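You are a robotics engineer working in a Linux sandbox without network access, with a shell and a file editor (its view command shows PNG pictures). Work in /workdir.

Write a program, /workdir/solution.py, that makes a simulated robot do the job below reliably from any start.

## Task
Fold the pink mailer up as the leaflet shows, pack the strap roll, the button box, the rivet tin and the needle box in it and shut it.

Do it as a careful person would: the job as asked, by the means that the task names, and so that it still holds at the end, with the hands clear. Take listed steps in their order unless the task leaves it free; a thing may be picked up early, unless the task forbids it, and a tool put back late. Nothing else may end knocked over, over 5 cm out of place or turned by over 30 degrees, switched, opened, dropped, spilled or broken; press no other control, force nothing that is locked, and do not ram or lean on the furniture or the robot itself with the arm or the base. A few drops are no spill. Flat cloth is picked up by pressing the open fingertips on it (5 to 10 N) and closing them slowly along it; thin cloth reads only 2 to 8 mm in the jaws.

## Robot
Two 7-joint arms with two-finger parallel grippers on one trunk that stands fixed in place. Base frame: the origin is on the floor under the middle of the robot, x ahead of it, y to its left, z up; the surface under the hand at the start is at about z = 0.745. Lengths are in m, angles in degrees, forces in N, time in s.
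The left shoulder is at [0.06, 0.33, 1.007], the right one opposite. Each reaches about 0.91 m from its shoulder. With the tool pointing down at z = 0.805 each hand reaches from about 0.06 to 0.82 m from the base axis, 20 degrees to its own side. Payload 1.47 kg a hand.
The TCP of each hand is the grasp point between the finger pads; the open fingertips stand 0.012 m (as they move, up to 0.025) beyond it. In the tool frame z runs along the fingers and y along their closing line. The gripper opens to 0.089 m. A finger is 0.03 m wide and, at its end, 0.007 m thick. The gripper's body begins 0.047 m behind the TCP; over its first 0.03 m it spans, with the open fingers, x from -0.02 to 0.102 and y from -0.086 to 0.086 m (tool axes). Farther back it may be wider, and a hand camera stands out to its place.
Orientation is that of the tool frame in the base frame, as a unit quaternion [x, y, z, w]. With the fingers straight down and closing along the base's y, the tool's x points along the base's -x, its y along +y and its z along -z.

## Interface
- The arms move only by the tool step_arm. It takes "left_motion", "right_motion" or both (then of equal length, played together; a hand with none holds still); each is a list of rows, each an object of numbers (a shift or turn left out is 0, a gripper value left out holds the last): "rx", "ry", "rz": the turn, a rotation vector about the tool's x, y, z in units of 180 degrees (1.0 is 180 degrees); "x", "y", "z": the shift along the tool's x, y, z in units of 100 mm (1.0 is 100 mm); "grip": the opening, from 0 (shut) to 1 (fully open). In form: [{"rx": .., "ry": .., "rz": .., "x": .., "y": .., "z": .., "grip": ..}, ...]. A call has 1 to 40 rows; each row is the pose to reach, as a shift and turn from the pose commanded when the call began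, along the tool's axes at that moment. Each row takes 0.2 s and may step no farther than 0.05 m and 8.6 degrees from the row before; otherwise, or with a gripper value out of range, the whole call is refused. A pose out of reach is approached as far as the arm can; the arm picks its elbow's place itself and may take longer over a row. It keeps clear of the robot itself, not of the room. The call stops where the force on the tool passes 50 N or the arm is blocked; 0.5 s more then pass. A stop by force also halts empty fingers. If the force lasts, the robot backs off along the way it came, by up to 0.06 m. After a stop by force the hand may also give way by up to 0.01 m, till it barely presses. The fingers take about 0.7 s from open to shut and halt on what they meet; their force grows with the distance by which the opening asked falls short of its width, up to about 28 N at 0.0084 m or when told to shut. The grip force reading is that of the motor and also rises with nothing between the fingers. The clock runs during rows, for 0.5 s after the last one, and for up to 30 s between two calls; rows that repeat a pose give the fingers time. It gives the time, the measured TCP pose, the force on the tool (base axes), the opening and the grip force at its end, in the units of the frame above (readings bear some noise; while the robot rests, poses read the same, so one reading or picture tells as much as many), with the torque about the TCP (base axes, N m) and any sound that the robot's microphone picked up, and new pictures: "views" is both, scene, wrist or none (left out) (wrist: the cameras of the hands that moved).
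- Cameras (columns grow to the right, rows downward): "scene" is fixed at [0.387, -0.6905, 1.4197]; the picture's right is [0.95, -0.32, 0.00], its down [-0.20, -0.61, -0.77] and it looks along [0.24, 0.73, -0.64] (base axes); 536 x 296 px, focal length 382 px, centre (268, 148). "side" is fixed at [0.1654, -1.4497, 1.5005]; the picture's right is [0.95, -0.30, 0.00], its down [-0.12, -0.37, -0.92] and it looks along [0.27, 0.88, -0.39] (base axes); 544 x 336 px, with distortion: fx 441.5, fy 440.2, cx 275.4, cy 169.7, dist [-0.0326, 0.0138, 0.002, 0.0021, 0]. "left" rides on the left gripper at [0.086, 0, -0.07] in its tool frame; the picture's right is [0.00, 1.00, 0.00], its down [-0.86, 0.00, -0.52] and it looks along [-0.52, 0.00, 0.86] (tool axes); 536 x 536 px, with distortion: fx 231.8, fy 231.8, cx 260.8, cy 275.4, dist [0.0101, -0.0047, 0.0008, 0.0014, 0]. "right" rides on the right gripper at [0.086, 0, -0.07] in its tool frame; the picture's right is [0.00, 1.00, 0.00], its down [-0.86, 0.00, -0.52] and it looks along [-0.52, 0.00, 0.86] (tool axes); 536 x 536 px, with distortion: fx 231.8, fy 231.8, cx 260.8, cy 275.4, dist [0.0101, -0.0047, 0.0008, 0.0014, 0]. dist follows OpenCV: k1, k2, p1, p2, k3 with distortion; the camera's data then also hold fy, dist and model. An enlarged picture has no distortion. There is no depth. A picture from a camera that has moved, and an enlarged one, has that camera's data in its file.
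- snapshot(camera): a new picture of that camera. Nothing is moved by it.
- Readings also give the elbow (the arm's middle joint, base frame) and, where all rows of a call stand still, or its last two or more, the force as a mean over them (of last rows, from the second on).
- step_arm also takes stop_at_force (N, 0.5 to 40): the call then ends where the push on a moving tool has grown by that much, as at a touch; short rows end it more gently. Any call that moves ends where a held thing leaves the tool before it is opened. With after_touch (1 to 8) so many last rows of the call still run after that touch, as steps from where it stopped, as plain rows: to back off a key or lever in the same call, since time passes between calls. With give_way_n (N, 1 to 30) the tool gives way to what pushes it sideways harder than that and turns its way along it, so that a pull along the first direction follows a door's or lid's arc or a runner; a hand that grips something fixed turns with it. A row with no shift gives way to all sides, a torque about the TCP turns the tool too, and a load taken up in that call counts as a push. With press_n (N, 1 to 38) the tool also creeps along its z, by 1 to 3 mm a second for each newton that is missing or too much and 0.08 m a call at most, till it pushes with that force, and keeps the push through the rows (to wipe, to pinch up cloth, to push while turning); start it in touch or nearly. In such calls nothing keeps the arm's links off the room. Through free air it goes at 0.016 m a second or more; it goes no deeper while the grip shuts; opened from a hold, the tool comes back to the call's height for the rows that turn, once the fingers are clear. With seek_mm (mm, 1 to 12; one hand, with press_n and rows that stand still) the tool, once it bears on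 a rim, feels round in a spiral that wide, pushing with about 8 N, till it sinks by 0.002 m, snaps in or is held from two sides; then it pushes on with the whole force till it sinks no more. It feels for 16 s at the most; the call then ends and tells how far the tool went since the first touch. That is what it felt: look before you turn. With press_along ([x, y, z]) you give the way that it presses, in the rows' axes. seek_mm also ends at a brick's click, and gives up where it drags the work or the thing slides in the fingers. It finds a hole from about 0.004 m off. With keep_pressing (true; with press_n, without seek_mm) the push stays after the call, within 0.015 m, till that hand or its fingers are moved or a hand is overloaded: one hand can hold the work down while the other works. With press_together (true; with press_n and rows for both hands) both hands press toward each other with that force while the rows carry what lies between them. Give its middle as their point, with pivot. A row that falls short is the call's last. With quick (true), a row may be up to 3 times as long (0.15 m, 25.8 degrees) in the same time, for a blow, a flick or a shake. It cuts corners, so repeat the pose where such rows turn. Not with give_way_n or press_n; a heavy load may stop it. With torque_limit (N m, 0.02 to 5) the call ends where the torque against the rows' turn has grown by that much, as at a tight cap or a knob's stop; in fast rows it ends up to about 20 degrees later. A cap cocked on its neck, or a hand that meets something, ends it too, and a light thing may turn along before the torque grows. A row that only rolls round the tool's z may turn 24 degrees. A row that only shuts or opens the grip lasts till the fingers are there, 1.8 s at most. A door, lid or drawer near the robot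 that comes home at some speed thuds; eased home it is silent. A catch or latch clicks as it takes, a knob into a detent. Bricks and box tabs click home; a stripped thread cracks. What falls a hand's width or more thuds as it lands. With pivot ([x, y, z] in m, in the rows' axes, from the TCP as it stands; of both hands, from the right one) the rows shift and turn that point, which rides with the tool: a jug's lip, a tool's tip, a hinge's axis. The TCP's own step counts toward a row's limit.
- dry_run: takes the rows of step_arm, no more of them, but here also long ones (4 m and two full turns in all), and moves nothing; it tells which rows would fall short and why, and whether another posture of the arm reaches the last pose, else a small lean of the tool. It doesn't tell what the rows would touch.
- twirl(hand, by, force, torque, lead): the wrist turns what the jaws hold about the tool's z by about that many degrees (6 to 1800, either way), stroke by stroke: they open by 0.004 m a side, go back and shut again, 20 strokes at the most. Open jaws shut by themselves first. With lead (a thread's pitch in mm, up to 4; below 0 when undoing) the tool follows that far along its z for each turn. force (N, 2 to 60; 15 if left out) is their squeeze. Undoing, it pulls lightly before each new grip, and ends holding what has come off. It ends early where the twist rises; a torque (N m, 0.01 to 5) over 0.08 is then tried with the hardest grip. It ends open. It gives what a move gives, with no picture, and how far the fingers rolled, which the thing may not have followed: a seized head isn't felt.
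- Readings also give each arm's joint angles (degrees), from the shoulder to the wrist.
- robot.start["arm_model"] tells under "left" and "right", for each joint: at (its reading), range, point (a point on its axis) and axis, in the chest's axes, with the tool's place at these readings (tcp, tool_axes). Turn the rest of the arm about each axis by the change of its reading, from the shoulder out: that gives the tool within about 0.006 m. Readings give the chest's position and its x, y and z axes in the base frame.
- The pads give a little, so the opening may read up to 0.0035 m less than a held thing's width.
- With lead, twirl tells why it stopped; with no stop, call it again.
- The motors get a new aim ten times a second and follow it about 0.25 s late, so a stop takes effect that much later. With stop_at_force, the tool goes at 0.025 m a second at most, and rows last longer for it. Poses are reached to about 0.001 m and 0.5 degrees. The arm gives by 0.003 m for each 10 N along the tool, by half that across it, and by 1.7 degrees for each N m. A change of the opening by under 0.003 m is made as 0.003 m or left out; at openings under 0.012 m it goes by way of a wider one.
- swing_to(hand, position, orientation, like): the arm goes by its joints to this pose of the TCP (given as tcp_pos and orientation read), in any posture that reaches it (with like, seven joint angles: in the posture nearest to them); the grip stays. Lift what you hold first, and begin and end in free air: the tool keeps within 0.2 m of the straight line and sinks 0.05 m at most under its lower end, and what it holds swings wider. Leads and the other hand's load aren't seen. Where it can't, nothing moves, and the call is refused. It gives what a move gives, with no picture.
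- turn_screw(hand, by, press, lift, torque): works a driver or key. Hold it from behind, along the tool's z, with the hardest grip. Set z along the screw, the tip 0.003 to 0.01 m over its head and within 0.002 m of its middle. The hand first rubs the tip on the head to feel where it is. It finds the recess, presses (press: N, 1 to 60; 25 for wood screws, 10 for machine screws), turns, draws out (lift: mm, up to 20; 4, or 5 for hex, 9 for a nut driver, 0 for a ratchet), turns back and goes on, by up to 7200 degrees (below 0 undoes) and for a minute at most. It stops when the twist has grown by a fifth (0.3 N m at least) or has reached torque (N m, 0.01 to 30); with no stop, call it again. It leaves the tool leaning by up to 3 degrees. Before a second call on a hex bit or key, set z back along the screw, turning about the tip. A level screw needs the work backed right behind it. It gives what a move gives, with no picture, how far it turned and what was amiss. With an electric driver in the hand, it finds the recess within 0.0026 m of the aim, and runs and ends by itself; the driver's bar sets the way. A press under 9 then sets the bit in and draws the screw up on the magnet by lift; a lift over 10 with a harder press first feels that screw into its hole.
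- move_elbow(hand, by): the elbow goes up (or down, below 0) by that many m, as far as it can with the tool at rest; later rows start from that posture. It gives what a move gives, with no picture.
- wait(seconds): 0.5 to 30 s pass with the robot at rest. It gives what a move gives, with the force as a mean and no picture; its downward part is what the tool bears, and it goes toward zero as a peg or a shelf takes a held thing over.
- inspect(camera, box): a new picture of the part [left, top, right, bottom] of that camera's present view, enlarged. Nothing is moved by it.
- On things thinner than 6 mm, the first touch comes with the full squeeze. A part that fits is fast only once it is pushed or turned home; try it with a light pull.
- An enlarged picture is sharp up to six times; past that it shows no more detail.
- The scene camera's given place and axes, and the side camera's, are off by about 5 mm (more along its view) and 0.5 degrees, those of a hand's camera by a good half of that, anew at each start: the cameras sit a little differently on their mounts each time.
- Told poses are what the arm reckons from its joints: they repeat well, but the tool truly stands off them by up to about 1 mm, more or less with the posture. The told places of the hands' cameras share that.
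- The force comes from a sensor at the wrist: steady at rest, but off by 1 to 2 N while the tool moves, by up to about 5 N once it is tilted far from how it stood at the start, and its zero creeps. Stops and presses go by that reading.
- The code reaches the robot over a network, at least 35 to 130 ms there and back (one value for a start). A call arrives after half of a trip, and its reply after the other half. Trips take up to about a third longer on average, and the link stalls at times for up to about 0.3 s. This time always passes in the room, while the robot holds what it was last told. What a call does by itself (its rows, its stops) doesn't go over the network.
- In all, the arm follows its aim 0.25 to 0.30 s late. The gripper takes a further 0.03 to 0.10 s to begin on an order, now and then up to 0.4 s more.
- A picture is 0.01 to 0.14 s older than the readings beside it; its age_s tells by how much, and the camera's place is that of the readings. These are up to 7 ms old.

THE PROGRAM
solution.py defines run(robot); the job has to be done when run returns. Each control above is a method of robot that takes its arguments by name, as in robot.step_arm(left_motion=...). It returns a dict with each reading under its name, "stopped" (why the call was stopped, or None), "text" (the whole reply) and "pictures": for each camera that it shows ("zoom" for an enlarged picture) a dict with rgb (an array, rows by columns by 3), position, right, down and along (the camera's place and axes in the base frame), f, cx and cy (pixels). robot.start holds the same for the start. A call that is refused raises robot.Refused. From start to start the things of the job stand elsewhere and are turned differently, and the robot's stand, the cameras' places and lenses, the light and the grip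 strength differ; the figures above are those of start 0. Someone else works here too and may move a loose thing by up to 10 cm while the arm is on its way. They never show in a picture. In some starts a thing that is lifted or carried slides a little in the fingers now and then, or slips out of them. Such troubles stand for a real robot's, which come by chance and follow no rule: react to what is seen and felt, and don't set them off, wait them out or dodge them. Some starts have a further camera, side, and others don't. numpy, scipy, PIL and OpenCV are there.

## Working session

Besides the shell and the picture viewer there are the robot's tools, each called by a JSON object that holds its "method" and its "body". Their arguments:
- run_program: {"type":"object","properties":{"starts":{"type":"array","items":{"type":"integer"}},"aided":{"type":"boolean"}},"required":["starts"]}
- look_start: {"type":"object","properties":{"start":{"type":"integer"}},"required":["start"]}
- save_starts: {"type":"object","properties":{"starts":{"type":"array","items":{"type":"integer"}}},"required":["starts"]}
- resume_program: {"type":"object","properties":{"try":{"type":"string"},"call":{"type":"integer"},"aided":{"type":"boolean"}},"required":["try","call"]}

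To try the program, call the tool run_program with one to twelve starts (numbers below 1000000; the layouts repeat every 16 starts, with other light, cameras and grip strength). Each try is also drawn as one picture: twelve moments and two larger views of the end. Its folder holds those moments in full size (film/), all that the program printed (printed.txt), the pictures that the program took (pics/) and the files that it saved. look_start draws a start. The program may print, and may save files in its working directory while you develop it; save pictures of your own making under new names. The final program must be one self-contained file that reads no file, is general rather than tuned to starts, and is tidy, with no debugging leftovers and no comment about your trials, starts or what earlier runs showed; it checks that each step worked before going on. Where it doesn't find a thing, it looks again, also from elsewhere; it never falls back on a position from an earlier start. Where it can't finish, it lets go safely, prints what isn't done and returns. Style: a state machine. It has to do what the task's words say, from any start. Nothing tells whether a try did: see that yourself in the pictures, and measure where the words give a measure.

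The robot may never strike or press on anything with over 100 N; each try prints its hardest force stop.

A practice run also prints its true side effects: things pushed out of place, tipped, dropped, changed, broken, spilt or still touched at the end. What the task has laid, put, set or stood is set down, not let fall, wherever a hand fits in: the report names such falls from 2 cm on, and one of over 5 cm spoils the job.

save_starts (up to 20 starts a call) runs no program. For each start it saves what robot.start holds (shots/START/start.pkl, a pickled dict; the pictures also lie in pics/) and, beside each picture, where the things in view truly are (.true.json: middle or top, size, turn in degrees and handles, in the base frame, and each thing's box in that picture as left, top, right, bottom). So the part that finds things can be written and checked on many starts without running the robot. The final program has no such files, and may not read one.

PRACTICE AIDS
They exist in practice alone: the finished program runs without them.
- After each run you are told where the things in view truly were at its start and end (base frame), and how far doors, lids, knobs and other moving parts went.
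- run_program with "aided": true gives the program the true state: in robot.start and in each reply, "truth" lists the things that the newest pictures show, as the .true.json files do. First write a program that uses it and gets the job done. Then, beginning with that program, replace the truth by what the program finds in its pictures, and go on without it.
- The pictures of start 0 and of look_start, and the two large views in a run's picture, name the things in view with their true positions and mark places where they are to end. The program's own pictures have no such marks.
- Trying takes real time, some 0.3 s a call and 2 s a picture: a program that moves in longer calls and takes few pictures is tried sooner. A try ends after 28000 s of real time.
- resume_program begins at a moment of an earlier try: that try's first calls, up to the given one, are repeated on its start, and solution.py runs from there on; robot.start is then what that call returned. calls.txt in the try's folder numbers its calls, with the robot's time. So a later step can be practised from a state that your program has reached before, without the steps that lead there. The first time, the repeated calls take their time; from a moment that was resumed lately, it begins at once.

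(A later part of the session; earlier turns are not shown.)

```bash
cd /workdir; ls; ls dev; wc -l dev/*.py; cat dev/rig.py
```

```text
dev
pics
runs
shots
solution.py
start0
base.py
cam.py
dbg.py
exp1.py
ikwall.py
ikwall2.py
job1.py
kin.py
mk.sh
mont.py
off.py
old
rig.py
see.py
sk1.py
sk2.py
sk3.py
t1.py
t2.py
t3.py
t4.py
t5.py
t6.py
   54 dev/base.py
   16 dev/cam.py
   46 dev/dbg.py
   10 dev/exp1.py
   28 dev/ikwall.py
   21 dev/ikwall2.py
  355 dev/job1.py
   41 dev/kin.py
   18 dev/mont.py
   20 dev/off.py
  177 dev/rig.py
  279 dev/see.py
   70 dev/sk1.py
   18 dev/sk2.py
   35 dev/sk3.py
   26 dev/t1.py
   70 dev/t2.py
   32 dev/t3.py
    2 dev/t4.py
   13 dev/t5.py
    8 dev/t6.py
 1339 total
import re

import numpy as np
import cv2
from scipy.spatial.transform import Rotation

# Lengths are in mm and angles in degrees unless a name says otherwise.
HANDS = {1: "left", -1: "right"}
DOWN = np.diag([-1.0, 1.0, -1.0])       # fingers down, closing along v, camera towards the robot
HALF_TURN = np.diag([-1.0, -1.0, 1.0])
UP = np.array([0.0, 0.0, 1.0])
JAW = 88.8
TABLE = 745.0
CARD = 3.0


def sin(a):
    return np.sin(np.radians(a))


def cos(a):
    return np.cos(np.radians(a))


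def turn(axis, a):
    return Rotation.from_euler(axis, a, degrees=True).as_matrix()


def span(a, b, step):
    """Evenly spaced values after a, up to and including b."""
    return np.linspace(a, b, int(np.ceil(abs(b - a) / step - 1e-6)) + 1)[1:]


def tip_length(width):
    """How far the fingertips stand beyond the TCP at this opening."""
    return np.interp(width / JAW, [0, .1, .2, .35, .5, .62, .75, .88, 1], [24.1, 24.8, 25.1, 24.9, 23.7, 22.1, 19.6, 16.4, 12.3])


class Pose:
    """TCP place and axes in the base frame, and the opening."""

    def __init__(self, p, R, width):
        self.p, self.R, self.width = np.array(p, float), R, float(width)

    def shifted(self, d, width=None):
        return Pose(self.p + d, self.R, self.width if width is None else width)

    def toward(self, other, t):
        rotvec = Rotation.from_matrix(self.R.T @ other.R).as_rotvec()
        return Pose(self.p + t * (other.p - self.p), self.R @ Rotation.from_rotvec(t * rotvec).as_matrix(),
                    self.width + t * (other.width - self.width))

    def angle_to(self, other):
        return np.degrees(Rotation.from_matrix(self.R.T @ other.R).magnitude())


class Frame:
    """The mailer's floor: u towards the lid, v to the left, z up from the table."""

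    def __init__(self, x, y, yaw, z=TABLE):
        self.origin, self.yaw, self.R = np.array([x, y, z], float), yaw, turn("z", yaw)

    def point(self, p, side=1):
        return self.origin + (np.asarray(p, float) * [1, side, 1]) @ self.R.T

    def local(self, p, side=1):
        return ((np.asarray(p, float) - self.origin) @ self.R) * [1, side, 1]

    def pose(self, side, tip, R, width, pad=0, across=0):
        """Pose that puts a fingertip point at tip; written for the left hand, mirrored for the right.

        pad is +1 or -1 for the end of that finger's pad and 0 for the point between the two."""
        mirror = np.diag([1.0, side, 1.0])
        tcp = np.asarray(tip, float) - R @ [across, pad * width / 2, tip_length(width)]
        return Pose(self.point(tcp, side), self.R @ mirror @ R @ mirror, width)


class Trouble(Exception):
    """A step did not turn out as it should."""


class Rig:
    """Turns lists of poses into step_arm rows and keeps track of what was commanded."""

    def __init__(self, robot):
        self.robot = robot
        self.reply = robot.start
        self.aim = {s: self.measured(s) for s in HANDS}
        self.unsure = {s: False for s in HANDS}
        self.heard = ""

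    def read(self, side, name):
        return np.array(self.reply[HANDS[side] + "_" + name], float)

    def measured(self, side):
        return Pose(1000 * self.read(side, "tcp_pos"), Rotation.from_quat(self.read(side, "orientation")).as_matrix(),
                    1000 * self.read(side, "width"))

    def force(self, side):
        return self.read(side, "contact_force")

    def resync(self, side):
        now = self.measured(side)
        self.aim[side] = Pose(now.p, now.R, self.aim[side].width)

    def dense(self, side, waypoints, step, swing):
        poses, last = [], self.aim[side]
        for goal in waypoints:
            count = max(1, np.linalg.norm(goal.p - last.p) / step, last.angle_to(goal) / swing)
            poses += [last.toward(goal, t) for t in span(0, 1, 1 / np.ceil(count))]
            last = goal
        return poses

    def rows(self, side, poses):
        start, rows = self.aim[side], []
        for pose in poses:
            shift = start.R.T @ (pose.p - start.p) / 100
            rotvec = Rotation.from_matrix(start.R.T @ pose.R).as_rotvec() / np.pi
            values = [*shift, *rotvec, np.clip(pose.width / JAW, 0, 1)]
            rows.append(dict(zip(("x", "y", "z", "rx", "ry", "rz", "grip"), map(float, values))))
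        return rows

    def call(self, chunk, options):
        """One step_arm call; tells what kept it from its last row, if anything."""
        self.reply = self.robot.step_arm(**{HANDS[s] + "_motion": self.rows(s, poses) for s, poses in chunk.items()}, **options)
        self.heard += str(self.reply.get("sound") or "")
        short = self.reply["stopped"] or " ".join(line for line in self.reply["text"].split("\n") if "out of reach" in line)
        for s, poses in chunk.items():
            self.aim[s] = poses[-1]
            if short or "press_n" in options:
                self.resync(s)
                self.unsure[s] = True
            elif self.unsure[s] and np.linalg.norm(self.force(s)) < 1.5:
                self.resync(s)
                self.unsure[s] = False
        if short and "stop_at_force" not in options: print("   SHORT", short[:170], [self.read(s, "joint angles").round() for s in HANDS], [self.force(s) for s in HANDS])  # dbg
        return short

    def move(self, paths, step=45, swing=8.3, slack=6, **options):
        """Plays {side: waypoints}. With stop_at_force it tells whether something was touched."""
        todo = {s: self.dense(s, way, step, swing) for s, way in paths.items()}
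        length = max(map(len, todo.values()))
        todo = {s: poses + poses[-1:] * (length - len(poses)) for s, poses in todo.items()}
        if swing > 8.6:
            options["quick"] = True
        for _ in range(length // 40 + 6):
            short = self.call({s: poses[:40] for s, poses in todo.items()}, options)
            if "as much as was asked" in short:
                return True
            if "passed its limit" in short or ("blocked" in short and not options.pop("quick", False)):
                raise Trouble("a hand ran into something")
            if "blocked" in short:
                step, swing = 30, 6
            done = int(re.search(r"row (\d+)", short).group(1)) - 1 if "left the tool" in short or "blocked" in short else 40
            if done >= len(next(iter(todo.values()))):
                if short and any(np.linalg.norm(self.aim[s].p - poses[-1].p) > slack or self.aim[s].angle_to(poses[-1]) > 1.5 * slack
                                 for s, poses in todo.items()):
                    raise Trouble("a pose is out of reach")
                return False
            todo = {s: self.dense(s, poses[done:], step, swing) for s, poses in todo.items()}
            length = max(map(len, todo.values()))
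            todo = {s: poses + poses[-1:] * (length - len(poses)) for s, poses in todo.items()}
        raise Trouble("a move kept being stopped")

    def go(self, side, *waypoints, **options):
        return self.move({side: waypoints}, **options)

    def travel(self, paths):
        """A brisk move through free air."""
        self.move(paths, step=60, swing=18, slack=25)

    def press(self, side, direction, newtons, waypoints, **options):
        along = [float(x) for x in self.aim[side].R.T @ direction]
        self.go(side, *waypoints, press_n=newtons, press_along=along, slack=np.inf, **options)

    def wait(self, seconds):
        self.reply = self.robot.wait(seconds=seconds)
```

```bash
cd /workdir; cat dev/job1.py; cat dev/dbg.py; cat dev/mk.sh
```

```text
# ---------------------------------------------------------------- hand poses
# All are written for the left hand; s is +1 for it and -1 for the right, e is -1 at the front wall and +1 at the back.

WALLS = {-1: "front", 1: "back"}


def leaning(lean=0, tilt=0, roll=0):
    """Fingers down, with the wrist leant outwards and tilted towards the robot, after a roll of the camera inwards."""
    return turn("y", -tilt) @ turn("x", -lean) @ turn("z", roll) @ DOWN


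def floor_presser(box, s, z):
    return box.pose(s, [45, -10, z + 3.5], leaning(30, roll=180), 0)


def wall_lifter(box, s, wall, gap=0, rise=0):
    """The near pad of the open jaws against the front wall's edge."""
    v, lean, width = (np.interp(wall, [45, 88], ends) for ends in ([28, 45], [0, 25], [76, 30]))
    return box.pose(s, [-61.5 - 62.5 * cos(wall) - CARD / 2 * sin(wall) - gap, v, 62.5 * sin(wall) + rise], leaning(lean, 3.5, 90), width, 1)


def wall_grip(box, s, wall=92, width=0, reach=35):
    """Jaws from above on the front wall."""
    return box.pose(s, [-61.5 - reach * cos(wall), 45, CARD / 2 + reach * sin(wall)], leaning(25, 90 - wall, 90), width)


def ear_grip(box, s, wall, ear, width=0, under=True):
    """Jaws slantwise on the corner of the back wall's ear; when open, the lower pad lies against it."""
    up_wall, off_wall = np.array([cos(wall), 0, sin(wall)]), np.array([-sin(wall), 0, cos(wall)])
    outward = np.array([0, 1.0, 0])
    along, normal = cos(ear) * outward + sin(ear) * off_wall, cos(ear) * off_wall - sin(ear) * outward
    z = -(cos(35) * along + sin(35) * up_wall)
    R = np.column_stack([np.cross(normal, z), normal, z])
    offset = max(width - CARD, 0) / 2 if under else 0
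    return box.pose(s, np.array([61.5, 95, CARD / 2]) + 34 * (up_wall + along) + offset * normal, R, width)


def wall_fold(box, s, start, end):
    """Poses that swing the back wall by its ear, which is bent so that the hand stays clear of table and card."""
    return [ear_grip(box, s, a, np.interp(a, [0, 30, 90, 145], [50, 35, 10, -22])) for a in span(start, end, 6)]


def ear_pusher(box, s, e, wall, ear, gap=0):
    """Shut fingers against the outside of an ear."""
    lean = np.interp(ear, [60, 90, 135], [48, 35, 15]) if e > 0 else 15
    tilt = np.interp(ear, [30, 90], [0, 15]) if e > 0 else np.interp(ear, [90, 150], [0, -8])
    off = 15 * abs(cos(ear)) + 7 * abs(sin(ear)) + CARD / 2 + gap
    hinge = np.array([e * (64 + 22 * cos(wall)), 95])
    spot = hinge + 36 * np.array([-e * sin(ear), cos(ear)]) + off * np.array([e * cos(ear), sin(ear)])
    return box.pose(s, [*spot, 15 + 7 * sin(lean)], leaning(lean, tilt), 0)


def side_chain(outer, top, reach):
    """Place (v, z) that far along the inner wall, with both upper creases bent by top."""
    way = lambda a: np.array([cos(a), sin(a)])
    return np.array([98, CARD / 2]) + 63 * way(outer) + 7 * way(outer + top) + reach * way(outer + 2 * top)


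def side_finger(box, s, v, z, lean, width, u=0):
    """The end of the inner pad at (v, z)."""
    return box.pose(s, [u, v, z], leaning(lean), width, -1)


def side_scoop(box, s, edge, lean, depth, width=0):
    """The back of the inner finger under the side flap's edge, with its tip that much beyond it."""
    v, z = edge - depth * np.array([sin(lean), cos(lean)]) + (7 + depth / 8) * np.array([cos(lean), -sin(lean)])
    return side_finger(box, s, v, z, lean, width, np.interp(edge[1], [50, 110], [-30, 0]))


def side_roller(box, s, outer, top, reach, lean, width=None):
    """The inner fingertip on the outside of the inner wall."""
    heading = outer + 2 * top
    v, z = side_chain(outer, top, reach) + CARD / 2 * np.array([sin(heading), -cos(heading)])
    v += np.interp(heading, [120, 180, 240], [7, 4, 0])
    return side_finger(box, s, v, z, lean, width or 104 - v)


# ---------------------------------------------------------------- the job

class Job:
    """Each state is a method that returns the name of the next one, or raises Trouble."""

    def __init__(self, robot):
        self.robot, self.rig = robot, Rig(robot)
        self.model, self.tables = {}, {}
        self.loose = []             # creases whose angles are fitted at every look
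        self.goal = None
        self.holder, self.held, self.worker = None, None, 1

    @property
    def box(self):
        return Frame(self.model["x"], self.model["y"], self.model["yaw"])

    # ---- looking

    def view(self, s, reply=None):
        hand = HANDS[s]
        picture = (reply or self.robot.snapshot(camera=hand))["pictures"][hand]
        self.last = picture  # dbg
        other = arm_balls(self.rig.measured(-s), 1000 * self.rig.read(-s, "elbow"))
        view = View(hand, picture, self.rig.measured(s), self.tables.get(hand), other).mount(self.model)
        self.tables[hand] = view.table
        return view

    def look(self, *sides):
        """Brings the model up to date; searches about if the mailer is not where it was."""
        views, place = [self.view(s) for s in sides], ["x", "y", "yaw"]
        model = fit(views, fit(views, self.model, place, (8, 4)), place + self.loose, (6, 4, 3, 2, 1.5))
        if mismatch(views, model) > .1:
            guesses = [{**self.model, "x": self.model["x"] + dx, "y": self.model["y"] + dy} for dx in (-70, 0, 70) for dy in (-70, 0, 70)]
            guesses = [fit(views, guess, place, (24, 24, 16, 16, 8, 8)) for guess in guesses]
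            model = min(guesses + [model], key=lambda guess: mismatch(views, guess))
            model = fit(views, model, place + self.loose, (6, 4, 3, 2, 1.5))
        self.seen(views, model)  # dbg
        if mismatch(views, model) > .25:
            raise Trouble("the mailer does not look as it should")
        self.model = model
        return views

    def loosen(self, angles):
        self.model.update(angles)
        self.loose += [name for name in angles if name not in self.loose]

    def fix(self, angles):
        self.model.update(angles)
        self.loose = [name for name in self.loose if name not in angles]

    # ---- small skills

    def hover(self, s, u=-20, v=200, z=150, width=0, roll=0):
        return self.box.pose(s, [u, v, z], leaning(roll=roll), width)

    def press_floor(self, s):
        """One hand presses the floor down with shut fingers, and draws it a little towards the robot."""
        rig, wanted = self.rig, self.box.R @ [2, 0, 22]
        if not rig.go(s, floor_presser(self.box, s, -4), step=3, stop_at_force=3):
            raise Trouble("the floor was not felt")
        for give in (.5, .4, .4):
            missing = wanted - rig.force(s)
            if np.linalg.norm(missing) > 3:
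                rig.go(s, rig.aim[s].shifted(-give * missing - .2 * missing[2] * self.box.R[:, 0]), step=3)
                self.say("press")  # dbg

    def hold(self, s, lookout):
        """One hand pinches the front wall from above, while the other watches from its lookout."""
        rig = self.rig
        if self.holder == s:
            rig.travel({-s: [lookout] * 2})
        else:
            self.release()
            above = wall_grip(self.box, s, 88, 40, 110)
            rig.travel({s: [self.hover(s, -70, 200, 150, 40, 45), above, above], -s: [lookout]})
            self.look(-s)
            wall = self.model["front"]
            rig.go(s, wall_grip(self.box, s, wall, 40, 85), wall_grip(self.box, s, wall, 40))
            self.pinch_front(s, wall)
        self.look(-s)

    def pinch_front(self, s, wall):
        rig = self.rig
        rig.go(s, *[wall_grip(self.box, s, wall, width) for width in (22, 12, 0, 0)])
        self.say("pinch %.1f" % rig.measured(s).width)  # dbg
        if not 1.5 < rig.measured(s).width < 5.5:
            raise Trouble("the front wall is not between the pads")
        self.holder, self.held = s, self.box
        rig.go(s, wall_grip(self.held, s))
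        self.model["front"] = 92

    def release(self):
        s, self.holder = self.holder, None
        if s:
            self.rig.go(s, *[wall_grip(self.held, s, 82, width) for width in (0, 34, 34)], wall_grip(self.held, s, 82, 34, 110))
            self.model["front"] = 78

    # ---- states

    def survey(self):
        views = [self.view(s, self.robot.start if self.rig.reply is self.robot.start else None) for s in HANDS]
        found = find_blank(views)
        if not found:
            self.rig.travel({s: [Frame(460, 0, 0).pose(s, [0, 160, 300], DOWN, JAW)] for s in HANDS})
            raise Trouble("the flat mailer is not in sight")
        self.model = fit(views, found, ["x", "y", "yaw"], (8, 4, 4))
        square = Frame(self.model["x"], self.model["y"], 0)
        self.rig.travel({s: [square.pose(s, [25, 150, 200], leaning(roll=15), JAW)] * 2 for s in HANDS})
        near = self.look(*HANDS)
        views += near
        self.model = calibrate(views if mismatch(views, self.model) < .06 else near, self.model)
        self.seen(near, self.model)  # dbg
        views = [view.mount(self.model) for view in views]
        edge = find_table_edge(views)
        self.goal = work_place(self.model, edge, find_tray_rims(views, edge))
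        print("   goal", self.goal.origin, edge)  # dbg
        self.worker = 1 if self.goal.origin[1] > 0 else -1
        return "front_wall"

    def front_wall(self):
        """Raises the front wall while the other hand holds the floor down, and takes it in the jaws."""
        rig, s = self.rig, -self.worker
        rig.travel({-s: [self.hover(-s, 45, 170, 170, 0, a) for a in (60, 120)] + [floor_presser(self.box, -s, 110)] * 2,
                    s: [self.hover(s, -100, 110, 130, 76, 70)]})
        self.loosen({"front": self.model.get("front", 0)})
        self.look(s)
        rig.move({s: [wall_lifter(self.box, s, 0, 8, rise) for rise in (70, 30, 6)], -s: [floor_presser(self.box, -s, z) for z in (80, 40, 9)]})
        touched = rig.go(s, wall_lifter(self.box, s, 0, 8, -3), step=2, stop_at_force=2)
        level = rig.aim[s].p[2] - wall_lifter(self.box, s, 0).p[2] + (.2 if touched else 2)
        if level > 2.4:
            raise Trouble("the finger did not reach the table beside the front wall")
        self.press_floor(-s)
        for _ in range(4):
            self.lift_edge(s, level)
            self.look(s)
            if self.model["front"] > 14:
                break
            rig.go(s, *[wall_lifter(self.box, s, 0, 8, rise) for rise in (30, 6, level)])
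        else:
            raise Trouble("the front wall keeps slipping off the finger")
        box, wall = self.box, self.model["front"]
        depth = lambda a: np.interp(a, [wall, wall + 15, 88], [min(16, 62.5 * sin(wall) - 3), 16, 26])
        rig.go(s, wall_lifter(box, s, wall, 9, 25), wall_lifter(box, s, wall, 9, -depth(wall)), wall_lifter(box, s, wall, 0, -depth(wall)),
               *[wall_lifter(box, s, a, 0, -depth(a)) for a in span(wall, 88, 6)])
        self.say("88")  # dbg
        self.pinch_front(s, 88)
        rig.go(-s, rig.aim[-s].shifted(12 * UP), rig.aim[-s].shifted(90 * UP - 60 * s * box.R[:, 1]))
        self.look(-s)
        return "place"

    def lift_edge(self, s, level):
        """Presses a pad on the cut edge of the front wall and carries that edge up by friction, so that the crease begins to set."""
        rig, box, wall = self.rig, self.box, 0
        inward, sideways = box.R[:, 0], box.R[:, 1]
        rig.press(s, inward, 12, [wall_lifter(box, s, 0, gap, level) for gap in (4, *[2] * 8)])
        self.say("edge " + str(((rig.aim[s].p - wall_lifter(box, s, 0).p) @ box.R).round(1)) + str((rig.force(s) @ box.R).round(1)))  # dbg
        if -rig.force(s) @ inward < 5:
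            raise Trouble("the front wall's edge was not felt")
        for angles in ([1, 3, 5, 7.5, 10], [12.5, 15, 17.5, 20, 23, 26], [30, 34, 38, 42, 46, 50]):
            if np.linalg.norm(rig.force(s)) > 3:
                drift = .5 * (rig.force(s) @ sideways) * sideways
                offset = rig.aim[s].p + drift - wall_lifter(box, s, wall).p
                middle, wall = (wall + angles[-1]) / 2, angles[-1]
                rig.press(s, cos(middle) * inward - sin(middle) * UP, 12, [wall_lifter(box, s, a).shifted(offset) for a in angles])
                self.say("lifted " + str((rig.force(s) @ box.R).round(1)))  # dbg
        rig.go(s, rig.aim[s].shifted(-45 * inward), self.hover(s, -100, 70, 110, 76, 90))
        self.model["front"] = 15

    def place(self):
        """Draws the blank by its front wall to where it is to be folded, and bends that wall far past upright."""
        rig, s = self.rig, -self.worker
        self.hold(s, self.hover(-s, 40, 200, 150, 0, 170))
        rig.move({s: [wall_grip(self.goal, s)], -s: [self.goal.pose(-s, [40, 230, 150], leaning(roll=170), 40)]}, step=20, swing=5)
        self.held = self.goal
        self.model.update(x=self.goal.origin[0], y=self.goal.origin[1], yaw=self.goal.yaw)
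        rig.go(s, *[wall_grip(self.held, s, a) for a in span(92, 132, 6)], slack=12)
        self.say("over " + str(rig.read(s, "joint angles")))  # dbg
        rig.wait(4)
        rig.go(s, *[wall_grip(self.held, s, a) for a in span(132, 92, 8)])
        return "back_wall"

    def back_wall(self):
        """Takes a back ear in the jaws and folds the wall far past upright by it."""
        rig, s = self.rig, self.worker
        self.hold(-s, self.hover(s, 40, 170, 120, 40, 160))
        box, outward = self.box, self.box.R @ [0, s, 0]
        fork = ear_grip(box, s, 0, 50, 56)
        rig.move({s: [fork.shifted(55 * outward + 40 * UP), fork.shifted(52 * outward - 11 * UP)], -s: [wall_grip(self.held, -s, 55).shifted(38 * UP)]})
        self.say("hoisted",1)  # dbg
        rig.go(s, fork.shifted(14 * outward - 11 * UP), step=12)
        rig.move({s: [fork.shifted(5 * outward - 3 * UP), fork], -s: [wall_grip(self.held, -s, 64).shifted(18 * UP), wall_grip(self.held, -s)]}, step=8, swing=5)
        self.say("fork")  # dbg
        rig.go(s, *[ear_grip(box, s, 0, 50, width) for width in (43, 30, 20, 13, 0, 0)])
        self.say("pinch %.1f" % rig.measured(s).width)  # dbg
        if not 1.5 < rig.measured(s).width < 5.5:
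            raise Trouble("the ear is not between the pads")
        rig.go(s, *wall_fold(box, s, 0, 60))
        self.say("60 " + str(rig.read(s, "joint angles")))  # dbg
        self.release()
        rig.travel({-s: [box.pose(-s, [-50, 290, 190], leaning(15, roll=45), 0)]})
        rig.go(s, *wall_fold(box, s, 60, 145), slack=12)
        self.say("over " + str(rig.read(s, "joint angles")))  # dbg
        rig.wait(5)
        upright = [ear_grip(box, s, a, np.interp(a, [88, 116, 145], [0, -2, -22])) for a in span(145, 88, 7)]
        rig.go(s, *upright, ear_grip(box, s, 88, 0, 30, under=False))
        rig.go(s, rig.aim[s].shifted(-70 * rig.aim[s].R[:, 2]))
        self.loosen({"back": 83, "lid": 0, **{f"{hand} {wall} ear": 0 for hand in HANDS.values() for wall in WALLS.values()}})
        self.say("off")  # dbg
        unroll = [self.hover(s, -55, 235, 175, 0, a) for a in (180, 120, 60, 0)]
        rig.travel({s: [rig.aim[s].shifted(70 * outward + 10 * UP), *unroll], -s: [self.hover(-s, -30, 170, 150)]})
        self.look(*HANDS)
        if self.model["back"] < 60:
            raise Trouble("the back wall is not up")
        return "ears"

    def turn_ear(self, s, e):
        box, rig, wall = self.box, self.rig, self.model[WALLS[e]]
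        name = f"{HANDS[s]} {WALLS[e]} ear"
        begin = min(self.model[name], 70)
        outward, ready = box.R @ [0, s, 0], ear_pusher(box, s, e, wall, begin, 18)
        if e > 0:
            rig.travel({s: [ready.shifted(55 * outward + 45 * UP - 90 * box.R[:, 0]), ready.shifted(50 * outward + 20 * UP)]})
        else:
            rig.travel({s: [ready.shifted(90 * UP)]})
        rig.go(s, ready, *[ear_pusher(box, s, e, wall, a) for a in span(begin, 168, 14)])
        self.say("ear over")  # dbg
        rig.wait(1)
        clear = ear_pusher(box, s, e, wall, 90, 25)
        rig.go(s, *[ear_pusher(box, s, e, wall, a) for a in span(168, 90, 20)], clear, clear.shifted(60 * UP + 20 * outward))
        self.model[name] = 90

    def ears(self):
        for s in (self.worker, -self.worker):
            self.hold(-s, self.hover(s, -10, 180, 140))
            for e in WALLS:
                self.turn_ear(s, e)
            self.rig.travel({s: [self.hover(s, -10, 170, 140)] * 2})
            self.look(s)
            if min(self.model[f"{HANDS[s]} {wall} ear"] for wall in WALLS.values()) < 70:
                raise Trouble("an ear is not turned in")
        return "sides"

    def roll_side(self, s):
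        rig, box, hand = self.rig, self.box, HANDS[s]
        edge, slack = np.array([228, 38]), 90 if self.model.get(HANDS[-s] + " inner") else 64
        rig.move({s: [side_scoop(box, s, edge + [8, 30], 35, 0), side_scoop(box, s, edge + [8, 0], 35, 0)],
                  -s: [wall_grip(self.held, -s, slack).shifted(38 * UP)]})
        self.say("hoisted",1)  # dbg
        rig.go(s, side_scoop(box, s, edge + [8, 0], 35, 27), side_scoop(box, s, edge, 35, 28), step=12)
        self.say("under")  # dbg
        under = lambda a: side_chain(a, 7, 60) + CARD / 2 * np.array([sin(a + 14), -cos(a + 14)])
        scoop = [side_scoop(box, s, under(a), np.interp(a, [20, 60], [35, 22]), 26, np.interp(a, [25, 60], [0, 52])) for a in span(8, 58, 5)]
        rig.move({s: scoop, -s: [wall_grip(self.held, -s, 92 + t * (slack - 92)).shifted(38 * t * UP) for t in span(1, 0, .25)]})
        self.say("58")  # dbg
        rig.go(s, *[side_roller(box, s, a, 8, 36, 20, 52) for a in (66, 74, 82, 90)], step=15, views="wrist")
        self.say("90")  # dbg
        rig.go(s, *[side_roller(box, s, 90, t, 36, 20, 52) for t in (16, 23, 30)], step=15)
        self.say("t30")  # dbg
        rig.go(s, *[side_roller(box, s, 90, t, 36, 18, 52) for t in (37, 45)], step=15, views="wrist")
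        self.say("t45")  # dbg
        for t, lean in ((53, 13), (61, 8), (69, 3), (77, 0), (84, 0)):
            rig.go(s, side_roller(box, s, 90, t, 35, lean), step=5, views="wrist" if t == 69 else "none")
            self.say("t%d w %.1f" % (t, rig.measured(s).width))  # dbg
        rig.go(s, *[box.pose(s, [0, 94.5, 28], DOWN, 6)] * 2)
        self.say("squeeze w %.1f" % rig.measured(s).width)  # dbg
        self.fix({hand + " outer": 90, hand + " top": 90, hand + " inner": 90, "back": 90, hand + " front ear": 90, hand + " back ear": 90})
        rig.go(s, box.pose(s, [0, 94.5, 28], DOWN, 40), box.pose(s, [0, 96, 100], DOWN, 40), self.hover(s, -10, 170, 140))
        self.say("open")  # dbg

    def sides(self):
        for s in (-self.worker, self.worker):
            self.hold(-s, self.hover(s, -10, 200, 140))
            self.roll_side(s)
            self.look(s)
        self.release()
        return "pack"


# ---- debugging
def _T(r):
    return {t['name'].replace('pink mailer','').strip():t for t in r.get('truth',[])}
def _ab(n): return ''.join(w[0] for w in n.replace(' wall','').replace('wall ','').replace('lid wing','wing').replace(' flap','').split())
def _say(self,tag='',z=0):
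    r=self.rig.reply; t=_T(r)
    s=' '.join(_ab(n)+'=%.0f'%x['now'] for n,x in sorted(t.items()) if 'now' in x and abs(x['now'])>1.5)
    b=t.get('')
    if z: s+=' Z '+' '.join(_ab(n)+'=%.0f'%(1000*x['centre'][2]-746.5) for n,x in sorted(t.items()) if 'now' in x and _ab(n) in('lbe','rbe','li','ri','t','b'))
    f=lambda k:' '.join('%.1f'%x for x in r[k+'_contact_force'])
    print('%.0f'%r['time'],tag,'|',s,'|',b and '%.0f %.0f %.0f y%.0f t%.0f'%(*(1000*np.array(b['centre'])),b['yaw']+90,b['tilt']) or '','| L',f('left'),'R',f('right'),self.rig.heard); self.rig.heard=''
def _seen(self,views,m):
    self.say('SEEN %.1f %.1f y%.1f %s mis %.2f'%(m['x'],m['y'],m['yaw'],' '.join(_ab(n)+'=%.0f'%m[n] for n in sorted(self.loose)),mismatch(views,m)))
    import pickle
    self.count=getattr(self,'count',0)+1
    for v in views:
        im=v.rgb[...,::-1].copy(); cs,_=cv2.findContours((v.draw(m)>.5).astype(np.uint8),cv2.RETR_LIST,cv2.CHAIN_APPROX_NONE); cv2.drawContours(im,cs,-1,(0,255,0),1)
        cv2.imwrite('fit%02d_%s.jpg'%(self.count,v.hand),(im*(.7+.3*v.clear[...,None])).astype(np.uint8))
Job.say=_say; Job.seen=_seen
_view=Job.view
def _view2(self,s,reply=None):
    if reply is None:
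        reply=self.robot.snapshot(camera=HANDS[s])
        if 'truth' in reply: self.rig.reply={**self.rig.reply,'truth':reply['truth']}
    return _view(self,s,reply)
Job.view=_view2
def _dump(job,state):
    open('state_%s.txt'%state,'w').write(repr(dict(model={k:round(float(v),2) for k,v in job.model.items()},tables={k:[round(float(x),3) for x in v] for k,v in job.tables.items()},loose=job.loose,holder=job.holder,held=job.held and [*map(float,job.held.origin[:2]),float(job.held.yaw)],worker=getattr(job,'worker',1))))
def _load(job,d):
    for k,v in d.items(): setattr(job,k,v)
    job.held=job.held and Frame(*job.held)
    job.tables={k:np.array(v,np.float32) for k,v in job.tables.items()}
def drive(robot,state='survey',until='done',init=None,dump=False):
    job=Job(robot)
    if init: _load(job,init)
    try:
        while state not in(until,'done'):
            print('==',state,'%.1f'%job.rig.reply['time'])
            _dump(job,state)
            state=getattr(job,state)()
    except Trouble as e:
        print('TROUBLE',e); job.say()
        for c in('left','right','scene'): robot.snapshot(camera=c)
    return job
#!/bin/bash
# mk.sh 'python body of run()'
cd /workdir; cat dev/rig.py dev/see.py dev/job?.py dev/dbg.py > solution.py; printf '\n\ndef run(robot):\n    %s\n' "$1" >> solution.py; python3 -c "import ast;ast.parse(open('solution.py').read())"; python3 -m pyflakes solution.py 2>/dev/null | head
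```

```bash
cd /workdir; cat dev/see.py
```

```text
# ---------------------------------------------------------------- the mailer's shape

def rectangle(u0, u1, v0, v1):
    return [(u0, v0), (u1, v0), (u1, v1), (u0, v1)]


def mailer_panels():
    """name: (parent, point on the crease, direction away from it, outline), all in the flat blank."""
    notch = [(-124 + 10 * sin(a), -10 * cos(a)) for a in range(0, 181, 30)]
    tuck = [(244.3, 81.5), (282, 81.5), (291, 78), (296, 72), (298.5, 63)]
    panels = {"floor": (None, (0, 0), (1, 0), rectangle(-61.5, 61.5, -98, 98)),
              "front": ("floor", (-61.5, 0), (-1, 0), [(-61.5, -95), (-124, -95), *notch, (-124, 95), (-61.5, 95)]),
              "back": ("floor", (61.5, 0), (1, 0), rectangle(61.5, 124.5, -95, 95)),
              "lid": ("back", (124.5, 0), (1, 0), rectangle(124.5, 244.3, -87, 87)),
              "tuck": ("lid", (244.3, 0), (1, 0), tuck + [(u, -v) for u, v in tuck[::-1]])}
    ear = [(64, 95), (122, 95), (119.5, 127.5), (106.5, 151.3), (64, 151.3)]
    wing = [(125, 87), (127, 96), (133, 107), (155, 127), (177, 140), (217, 140), (235, 87)]
    tabs = [(55.5, 228), (41, 228), (40, 230.3), (22, 230.3), (21, 228)]
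    inner = [(-58, 168), (58, 168), *tabs, *[(-u, v) for u, v in tabs[::-1]]]
    for s, side in HANDS.items():
        for name, parent, v, outline in (("front ear", "front", 95, [(-u, v) for u, v in ear]), ("back ear", "back", 95, ear),
                                         ("outer", "floor", 98, rectangle(-63, 63, 98, 161)),
                                         ("top", side + " outer", 161, rectangle(-58, 58, 161, 168)),
                                         ("inner", side + " top", 168, inner), ("wing", "lid", 87, wing)):
            panels[f"{side} {name}"] = (parent, (0, s * v), (0, s), [(a, s * b) for a, b in outline])
    return panels


PANELS = mailer_panels()


def placements(model):
    """Rotation and shift that take each panel from the flat blank to the base frame."""
    box = Frame(model["x"], model["y"], model["yaw"])
    placed = {"floor": (box.R, box.origin)}
    for name, (parent, (u, v), (du, dv), _) in list(PANELS.items())[1:]:
        fold = turn("y", -du * model.get(name, 0)) if du else turn("x", dv * model.get(name, 0))
        crease = np.array([u, v, CARD / 2])
        R, shift = placed[parent]
        placed[name] = (R @ fold, shift + R @ (crease - fold @ crease))
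    return placed


def lifted(outline, z):
    return np.column_stack([outline, np.full(len(outline), z)])


def cut_edges(name):
    """Indices of the outline's edges that are cut, not creased."""
    outline = np.array(PANELS[name][3], float)
    creases = [(np.array(at), np.array(way)) for other, (parent, at, way, _) in PANELS.items() if parent and name in (other, parent)]
    return [i for i in range(len(outline)) if not any(np.abs((outline[[i - 1, i]] - at) @ way).max() < .1 for at, way in creases)]


SLOTS = [lifted(rectangle(e * 19.5, e * 43.5, s * 89.7, s * 92.7), 1.5) for e in (1, -1) for s in (1, -1)]
CUTS = {name: cut_edges(name) for name in PANELS}


# ---------------------------------------------------------------- pictures

MOUNT = ("pitch", "pan", "roll", "right", "down", "along", "bleed")     # a hand camera's errors; bleed is of edges, in pixels
OPEN_TIP = np.array([14.1, 49.6, 12.3])                         # what the camera sees as the end of an open finger
BALL = np.array([(cos(a) * cos(b), sin(a) * cos(b), sin(b)) for a in range(0, 360, 30) for b in range(-90, 91, 30)])


def arm_balls(tool, elbow):
    """Balls that cover a hand and its forearm."""
    spots = [((0, s * (tool.width / 2 + 3), z), 16) for s in (1, -1) for z in (12, -4)]
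    spots += [((0, s * y, z), r) for s in (1, -1) for y, z, r in ((12 + tool.width / 2, -30, 22), (25 + tool.width / 4, -60, 32), (25, -100, 45))]
    spots += [((88, 0, -80), 26), ((55, 0, -105), 26), ((0, 0, -150), 55), ((0, 0, -200), 58)]
    wrist = tool.p - 260 * tool.R[:, 2]
    return [(tool.p + tool.R @ at, r) for at, r in spots] + [(wrist + t * (elbow - wrist), 65) for t in np.linspace(0, 1, 8)]


class View:
    """An undistorted hand-camera picture with its colours told relative to the table's."""

    def __init__(self, hand, picture, tool, table=None, other=None):
        self.hand, self.tool = hand, tool
        self.K = np.array([[picture["f"], 0, picture["cx"] - .5], [0, picture.get("fy", picture["f"]), picture["cy"] - .5], [0, 0, 1]])
        self.rgb = cv2.undistort(np.ascontiguousarray(picture["rgb"]), self.K, np.array(picture.get("dist", np.zeros(5)), float))
        self.told = 1000 * np.array(picture["position"], float), np.column_stack([picture["right"], picture["down"], picture["along"]])
        self.mount({})
        logs = np.log(cv2.GaussianBlur(self.rgb.astype(np.float32), (0, 0), .7) + 6)
        colour = np.dstack([logs[..., 0] - logs[..., 1], logs[..., 2] - logs[..., 1], logs[..., 1]]).astype(np.float32)
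        self.table = self.table_colour(colour) if table is None else table
        self.red, self.blue, self.light = np.moveaxis(colour - self.table, 2, 0)
        self.pink = ramp(self.red + self.blue, .26, .46) * ramp(self.red, .14, .22) * ramp(self.blue, .02, .08) * (self.light > -1.9)
        disc = cv2.getStructuringElement(cv2.MORPH_ELLIPSE, (5, 5))
        light = np.ascontiguousarray(self.light)
        striped = cv2.morphologyEx(light, cv2.MORPH_CLOSE, disc) - cv2.morphologyEx(light, cv2.MORPH_OPEN, disc)
        self.pink *= 1 - ramp(striped, .12, .3)
        self.clear = self.unhidden(other)

    @staticmethod
    def table_colour(colour):
        """The table is the large, bright, greenest part of the picture."""
        pixels = cv2.blur(colour, (7, 7))[:420:3, ::3].reshape(-1, 3)
        pixels = pixels[pixels[:, 2] > np.percentile(pixels[:, 2], 90) - .6]
        magenta = pixels[:, 0] + pixels[:, 1]
        return np.median(pixels[magenta < np.percentile(magenta, 8) + .06], axis=0)

    def unhidden(self, other):
        """The part of the picture that this hand and the other arm, given as balls, leave free."""
        hidden = np.zeros(self.pink.shape, np.uint8)
        half, tip = self.tool.width / 2, tip_length(self.tool.width)
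        for s in (1, -1):
            for block in ([(0, 0), (8, 0), (0, 42), (16, 42)], [(-14, 40), (18, 36), (-25, 62), (55, 60)]):
                corners = np.array([(x, s * (half + y), tip - back) for y, back in block for x in (-16, 16)])
                cv2.fillConvexPoly(hidden, cv2.convexHull(self.project(self.tool.p + corners @ self.tool.R.T).astype(np.int32)), 1)
        for centre, radius in other or ():
            if (centre - self.place) @ self.axes[:, 2] > radius / 2:
                ball = centre + radius * BALL
                cv2.fillConvexPoly(hidden, cv2.convexHull(np.clip(self.project(ball), -3e3, 3e3).astype(np.int32)), 1)
        hidden = cv2.dilate(hidden, np.ones((17, 17), np.uint8))
        hidden[410:], hidden[:3], hidden[:, :3], hidden[:, -3:] = 1, 1, 1, 1
        return 1 - hidden.astype(np.float32)

    def mount(self, model):
        offsets = np.array([model.get(f"{self.hand} {name}", 0) for name in MOUNT])
        place, axes = self.told
        self.place, self.axes = place + axes @ offsets[3:6], axes @ turn("xyz", offsets[:3])
        return self

    def project(self, points):
        seen = (points - self.place) @ self.axes
        return (seen / np.maximum(seen[..., 2:], 8)) @ self.K[:2].T

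    def on_plane(self, pixels, z):
        rays = np.column_stack([pixels, np.ones(len(pixels))]) @ np.linalg.inv(self.K).T @ self.axes.T
        return self.place + rays * ((z - self.place[2]) / rays[:, 2:])

    def fingertips(self):
        """Pairs of a fingertip's place and the pixel where it shows, for fully open fingers."""
        found = []
        for s in (1, -1) if self.tool.width > JAW - 1 else ():
            tip = self.tool.p + self.tool.R @ (OPEN_TIP * [1, s, 1])
            left, top = np.round(self.project(tip)).astype(int) - 24
            patch = np.exp(self.light[top:top + 48, left:left + 48])
            ground = np.percentile(patch[:8], 10)
            dark = 1 - ramp(patch, .35 * ground, .85 * ground)
            rows = np.flatnonzero((dark > .5).sum(axis=1) > 5)
            if ground > .55 and len(rows) and 8 < rows[0] < 38:
                end = dark[rows[0] - 4:rows[0] + 4]
                column = end[5:].sum(axis=0) @ np.arange(48) / end[5:].sum()
                row = rows[0] + 3.5 - end[:, int(column) - 2:int(column) + 4].sum(axis=0).mean()
                found.append((tip, np.array([left + column, top + row])))
        return found

    def draw(self, model):
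        """Where the picture would be pink: on the card's faces, but not on its cut edges."""
        self.mount(model)
        canvas = np.zeros((2 * len(self.rgb),) * 2, np.uint8)
        fixed = lambda points: np.round((self.project(points) * 2 + .5) * 16).astype(np.int32)
        layers = []
        for name, (R, shift) in placements(model).items():
            faces = [lifted(PANELS[name][3], z) @ R.T + shift for z in (0, CARD)]
            middle = faces[0].mean(axis=0)
            if (self.place - middle) @ R[:, 2] < 0:
                faces.reverse()
            layers.append((middle[2] > TABLE + 6, -np.linalg.norm(self.place - middle), name, faces))
        for raised, _, name, (far, near) in sorted(layers, key=lambda layer: layer[:2]):
            near, far = fixed(near), fixed(far)
            for i in CUTS[name] if raised else ():
                cv2.fillConvexPoly(canvas, np.array([near[i - 1], near[i], far[i], far[i - 1]]), 0, shift=4)
            cv2.fillPoly(canvas, [near], 255, shift=4)
            if name == "floor":
                cv2.fillPoly(canvas, [fixed(Frame(model["x"], model["y"], model["yaw"]).point(slot)) for slot in SLOTS], 60, shift=4)
        drawn = cv2.resize(canvas, None, fx=.5, fy=.5, interpolation=cv2.INTER_AREA).astype(np.float32) / 255
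        rim = cv2.morphologyEx(drawn, cv2.MORPH_GRADIENT, cv2.getStructuringElement(cv2.MORPH_CROSS, (3, 3)))
        return drawn + rim * model.get(self.hand + " bleed", 0) / 2


def ramp(x, low, high):
    return np.clip((x - low) / (high - low), 0, 1)


def misfit(views, model, blur):
    shrink, parts = max(1, int(blur / 1.5)), []
    for view in views:
        gap = cv2.resize((view.draw(model) - view.pink) * view.clear, None, fx=1 / shrink, fy=1 / shrink, interpolation=cv2.INTER_AREA)
        parts.append(cv2.GaussianBlur(gap, (0, 0), blur / shrink).ravel() * shrink)
    return np.concatenate(parts)


def fit(views, model, names, blurs=(8, 8, 4, 4, 2, 2, 1.2, 1.2), also=lambda model: []):
    """Adjusts the named values of the model till its drawing matches the pictures."""
    model = dict(model)
    for blur in blurs:
        errors = lambda changes: np.concatenate([misfit(views, {**model, **changes}, blur), also({**model, **changes})])
        steps = np.array([.12 if name.split()[-1] in ("yaw", *MOUNT[:3]) else .4 for name in names]) * blur
        slopes = np.array([errors({name: model.get(name, 0) + step}) - errors({name: model.get(name, 0) - step})
                           for name, step in zip(names, steps)]) / 2
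        used = np.abs(slopes).max(axis=0) > 1e-3
        slopes, now = slopes[:, used], errors({})[used]
        change = np.linalg.solve(slopes @ slopes.T + .1 * np.eye(len(names)), -slopes @ now)
        for name, amount in zip(names, change * steps * min(1, 6 / (np.abs(change).max() + 1e-6))):
            model[name] = model.get(name, 0) + amount
    return model


def calibrate(views, model):
    """Finds the flat blank and, from its perspective and the fingertips, how the cameras really sit."""
    names = [f"{hand} {name}" for hand in sorted({view.hand for view in views}) for name in MOUNT]
    spread = np.resize([.3, .3, .3, 2, 2, 2, 1], len(names))
    tips = [(view, *tip) for view in views for tip in view.mount({}).fingertips()]

    def also(trial):
        return np.concatenate([[trial.get(name, 0) for name in names] / spread] +
                              [2 * (view.mount(trial).project(place) - pixel) for view, place, pixel in tips])
    return fit(views, model, ["x", "y", "yaw"] + names, (4, 3, 2, 2, 1.5, 1.5), also)


def mismatch(views, model):
    """The share of the drawn mailer that the pictures don't bear out, and the reverse."""
    drawn = [view.draw(model) * view.clear for view in views]
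    wrong = sum(cv2.erode(np.abs(d - view.pink * view.clear), np.ones((3, 3))).sum() for d, view in zip(drawn, views))
    return wrong / (sum(d.sum() for d in drawn) + 1)


# ---------------------------------------------------------------- the table from above

CELL = 3.0
GRID = np.dstack(np.meshgrid(np.arange(120, 960, CELL), np.arange(-750, 750, CELL), indexing="ij"))


def from_above(views, layer, z=TABLE + CARD):
    """Map of a picture layer on a level plane, and of where that plane is seen."""
    total, seen = 0, 0
    for view in views:
        pixels = view.project(np.dstack([GRID, np.full(GRID.shape[:2], z)])).astype(np.float32)
        total = total + cv2.remap((layer(view) * view.clear).astype(np.float32), pixels, None, cv2.INTER_LINEAR)
        seen = seen + cv2.remap(view.clear, pixels, None, cv2.INTER_LINEAR)
    return total / np.maximum(seen, 1e-3), seen > .5


def find_blank(views):
    """Rough place of the flat blank, or None."""
    pink, seen = from_above(views, lambda view: view.pink)
    votes, best = np.where(seen, 2 * pink - 1, 0).astype(np.float32), (0.45, None)
    for yaw in range(-66, 67, 6):
        stencil = np.zeros((221, 221), np.float32)
        for *_, outline in PANELS.values():
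            corners = np.array(outline) @ turn("z", yaw)[:2, :2].T / CELL + 110
            cv2.fillPoly(stencil, [np.round(corners[:, ::-1]).astype(np.int32)], 1)
        score = cv2.filter2D(votes, -1, stencil / stencil.sum(), borderType=cv2.BORDER_CONSTANT)
        if score.max() > best[0]:
            x, y = GRID[np.unravel_index(score.argmax(), score.shape)]
            best = (score.max(), {"x": x, "y": y, "yaw": yaw})
    return best[1]


def find_table_edge(views):
    green, _ = from_above(views, lambda view: (np.abs(view.red) < .09) & (np.abs(view.blue) < .09) & (view.light > -.6), TABLE)
    green = cv2.morphologyEx((green > .5).astype(np.uint8), cv2.MORPH_OPEN, np.ones((5, 5), np.uint8))
    columns = green.any(axis=0) & (np.abs(GRID[0, :, 1]) < 450)
    return np.percentile(GRID[green.argmax(axis=0), 0, 0][columns], 20)


def find_tray_rims(views, edge):
    rim, _ = from_above(views, lambda view: (view.red - view.blue > .3) & (view.red > .1) & (view.light > -.8), TABLE + 10)
    count, labels, stats, _ = cv2.connectedComponentsWithStats(((rim > .45) & (GRID[..., 0] > edge + 15)).astype(np.uint8))
    return GRID[(labels > 0) & (stats[labels, cv2.CC_STAT_AREA] > 15)]


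def work_place(model, edge, rims):
    """Where to fold: square to the robot, within easy reach, with room for a finger beside both flaps."""
    x = max(edge + 72, 440)
    ends = np.array([(u, s * v, 0) for s in (1, -1) for u, v in ((-58, 230), (-30, 230), (0, 230), (30, 230), (58, 230), (120, 150), (200, 141))])

    def room(y, t):
        at = Frame(*((1 - t) * np.array([model["x"], model["y"], model["yaw"]]) + t * np.array([x, y, 0])))
        return np.linalg.norm(at.point(ends)[:, None, :2] - rims, axis=2).min(initial=99)

    def merit(y):
        return min(room(y, 1) - 12, min(room(y, t) for t in (.2, .4, .6, .8)), 25) - .04 * abs(y)
    return Frame(x, max(model["y"] + np.arange(-60, 61, 3), key=merit), 0)
```

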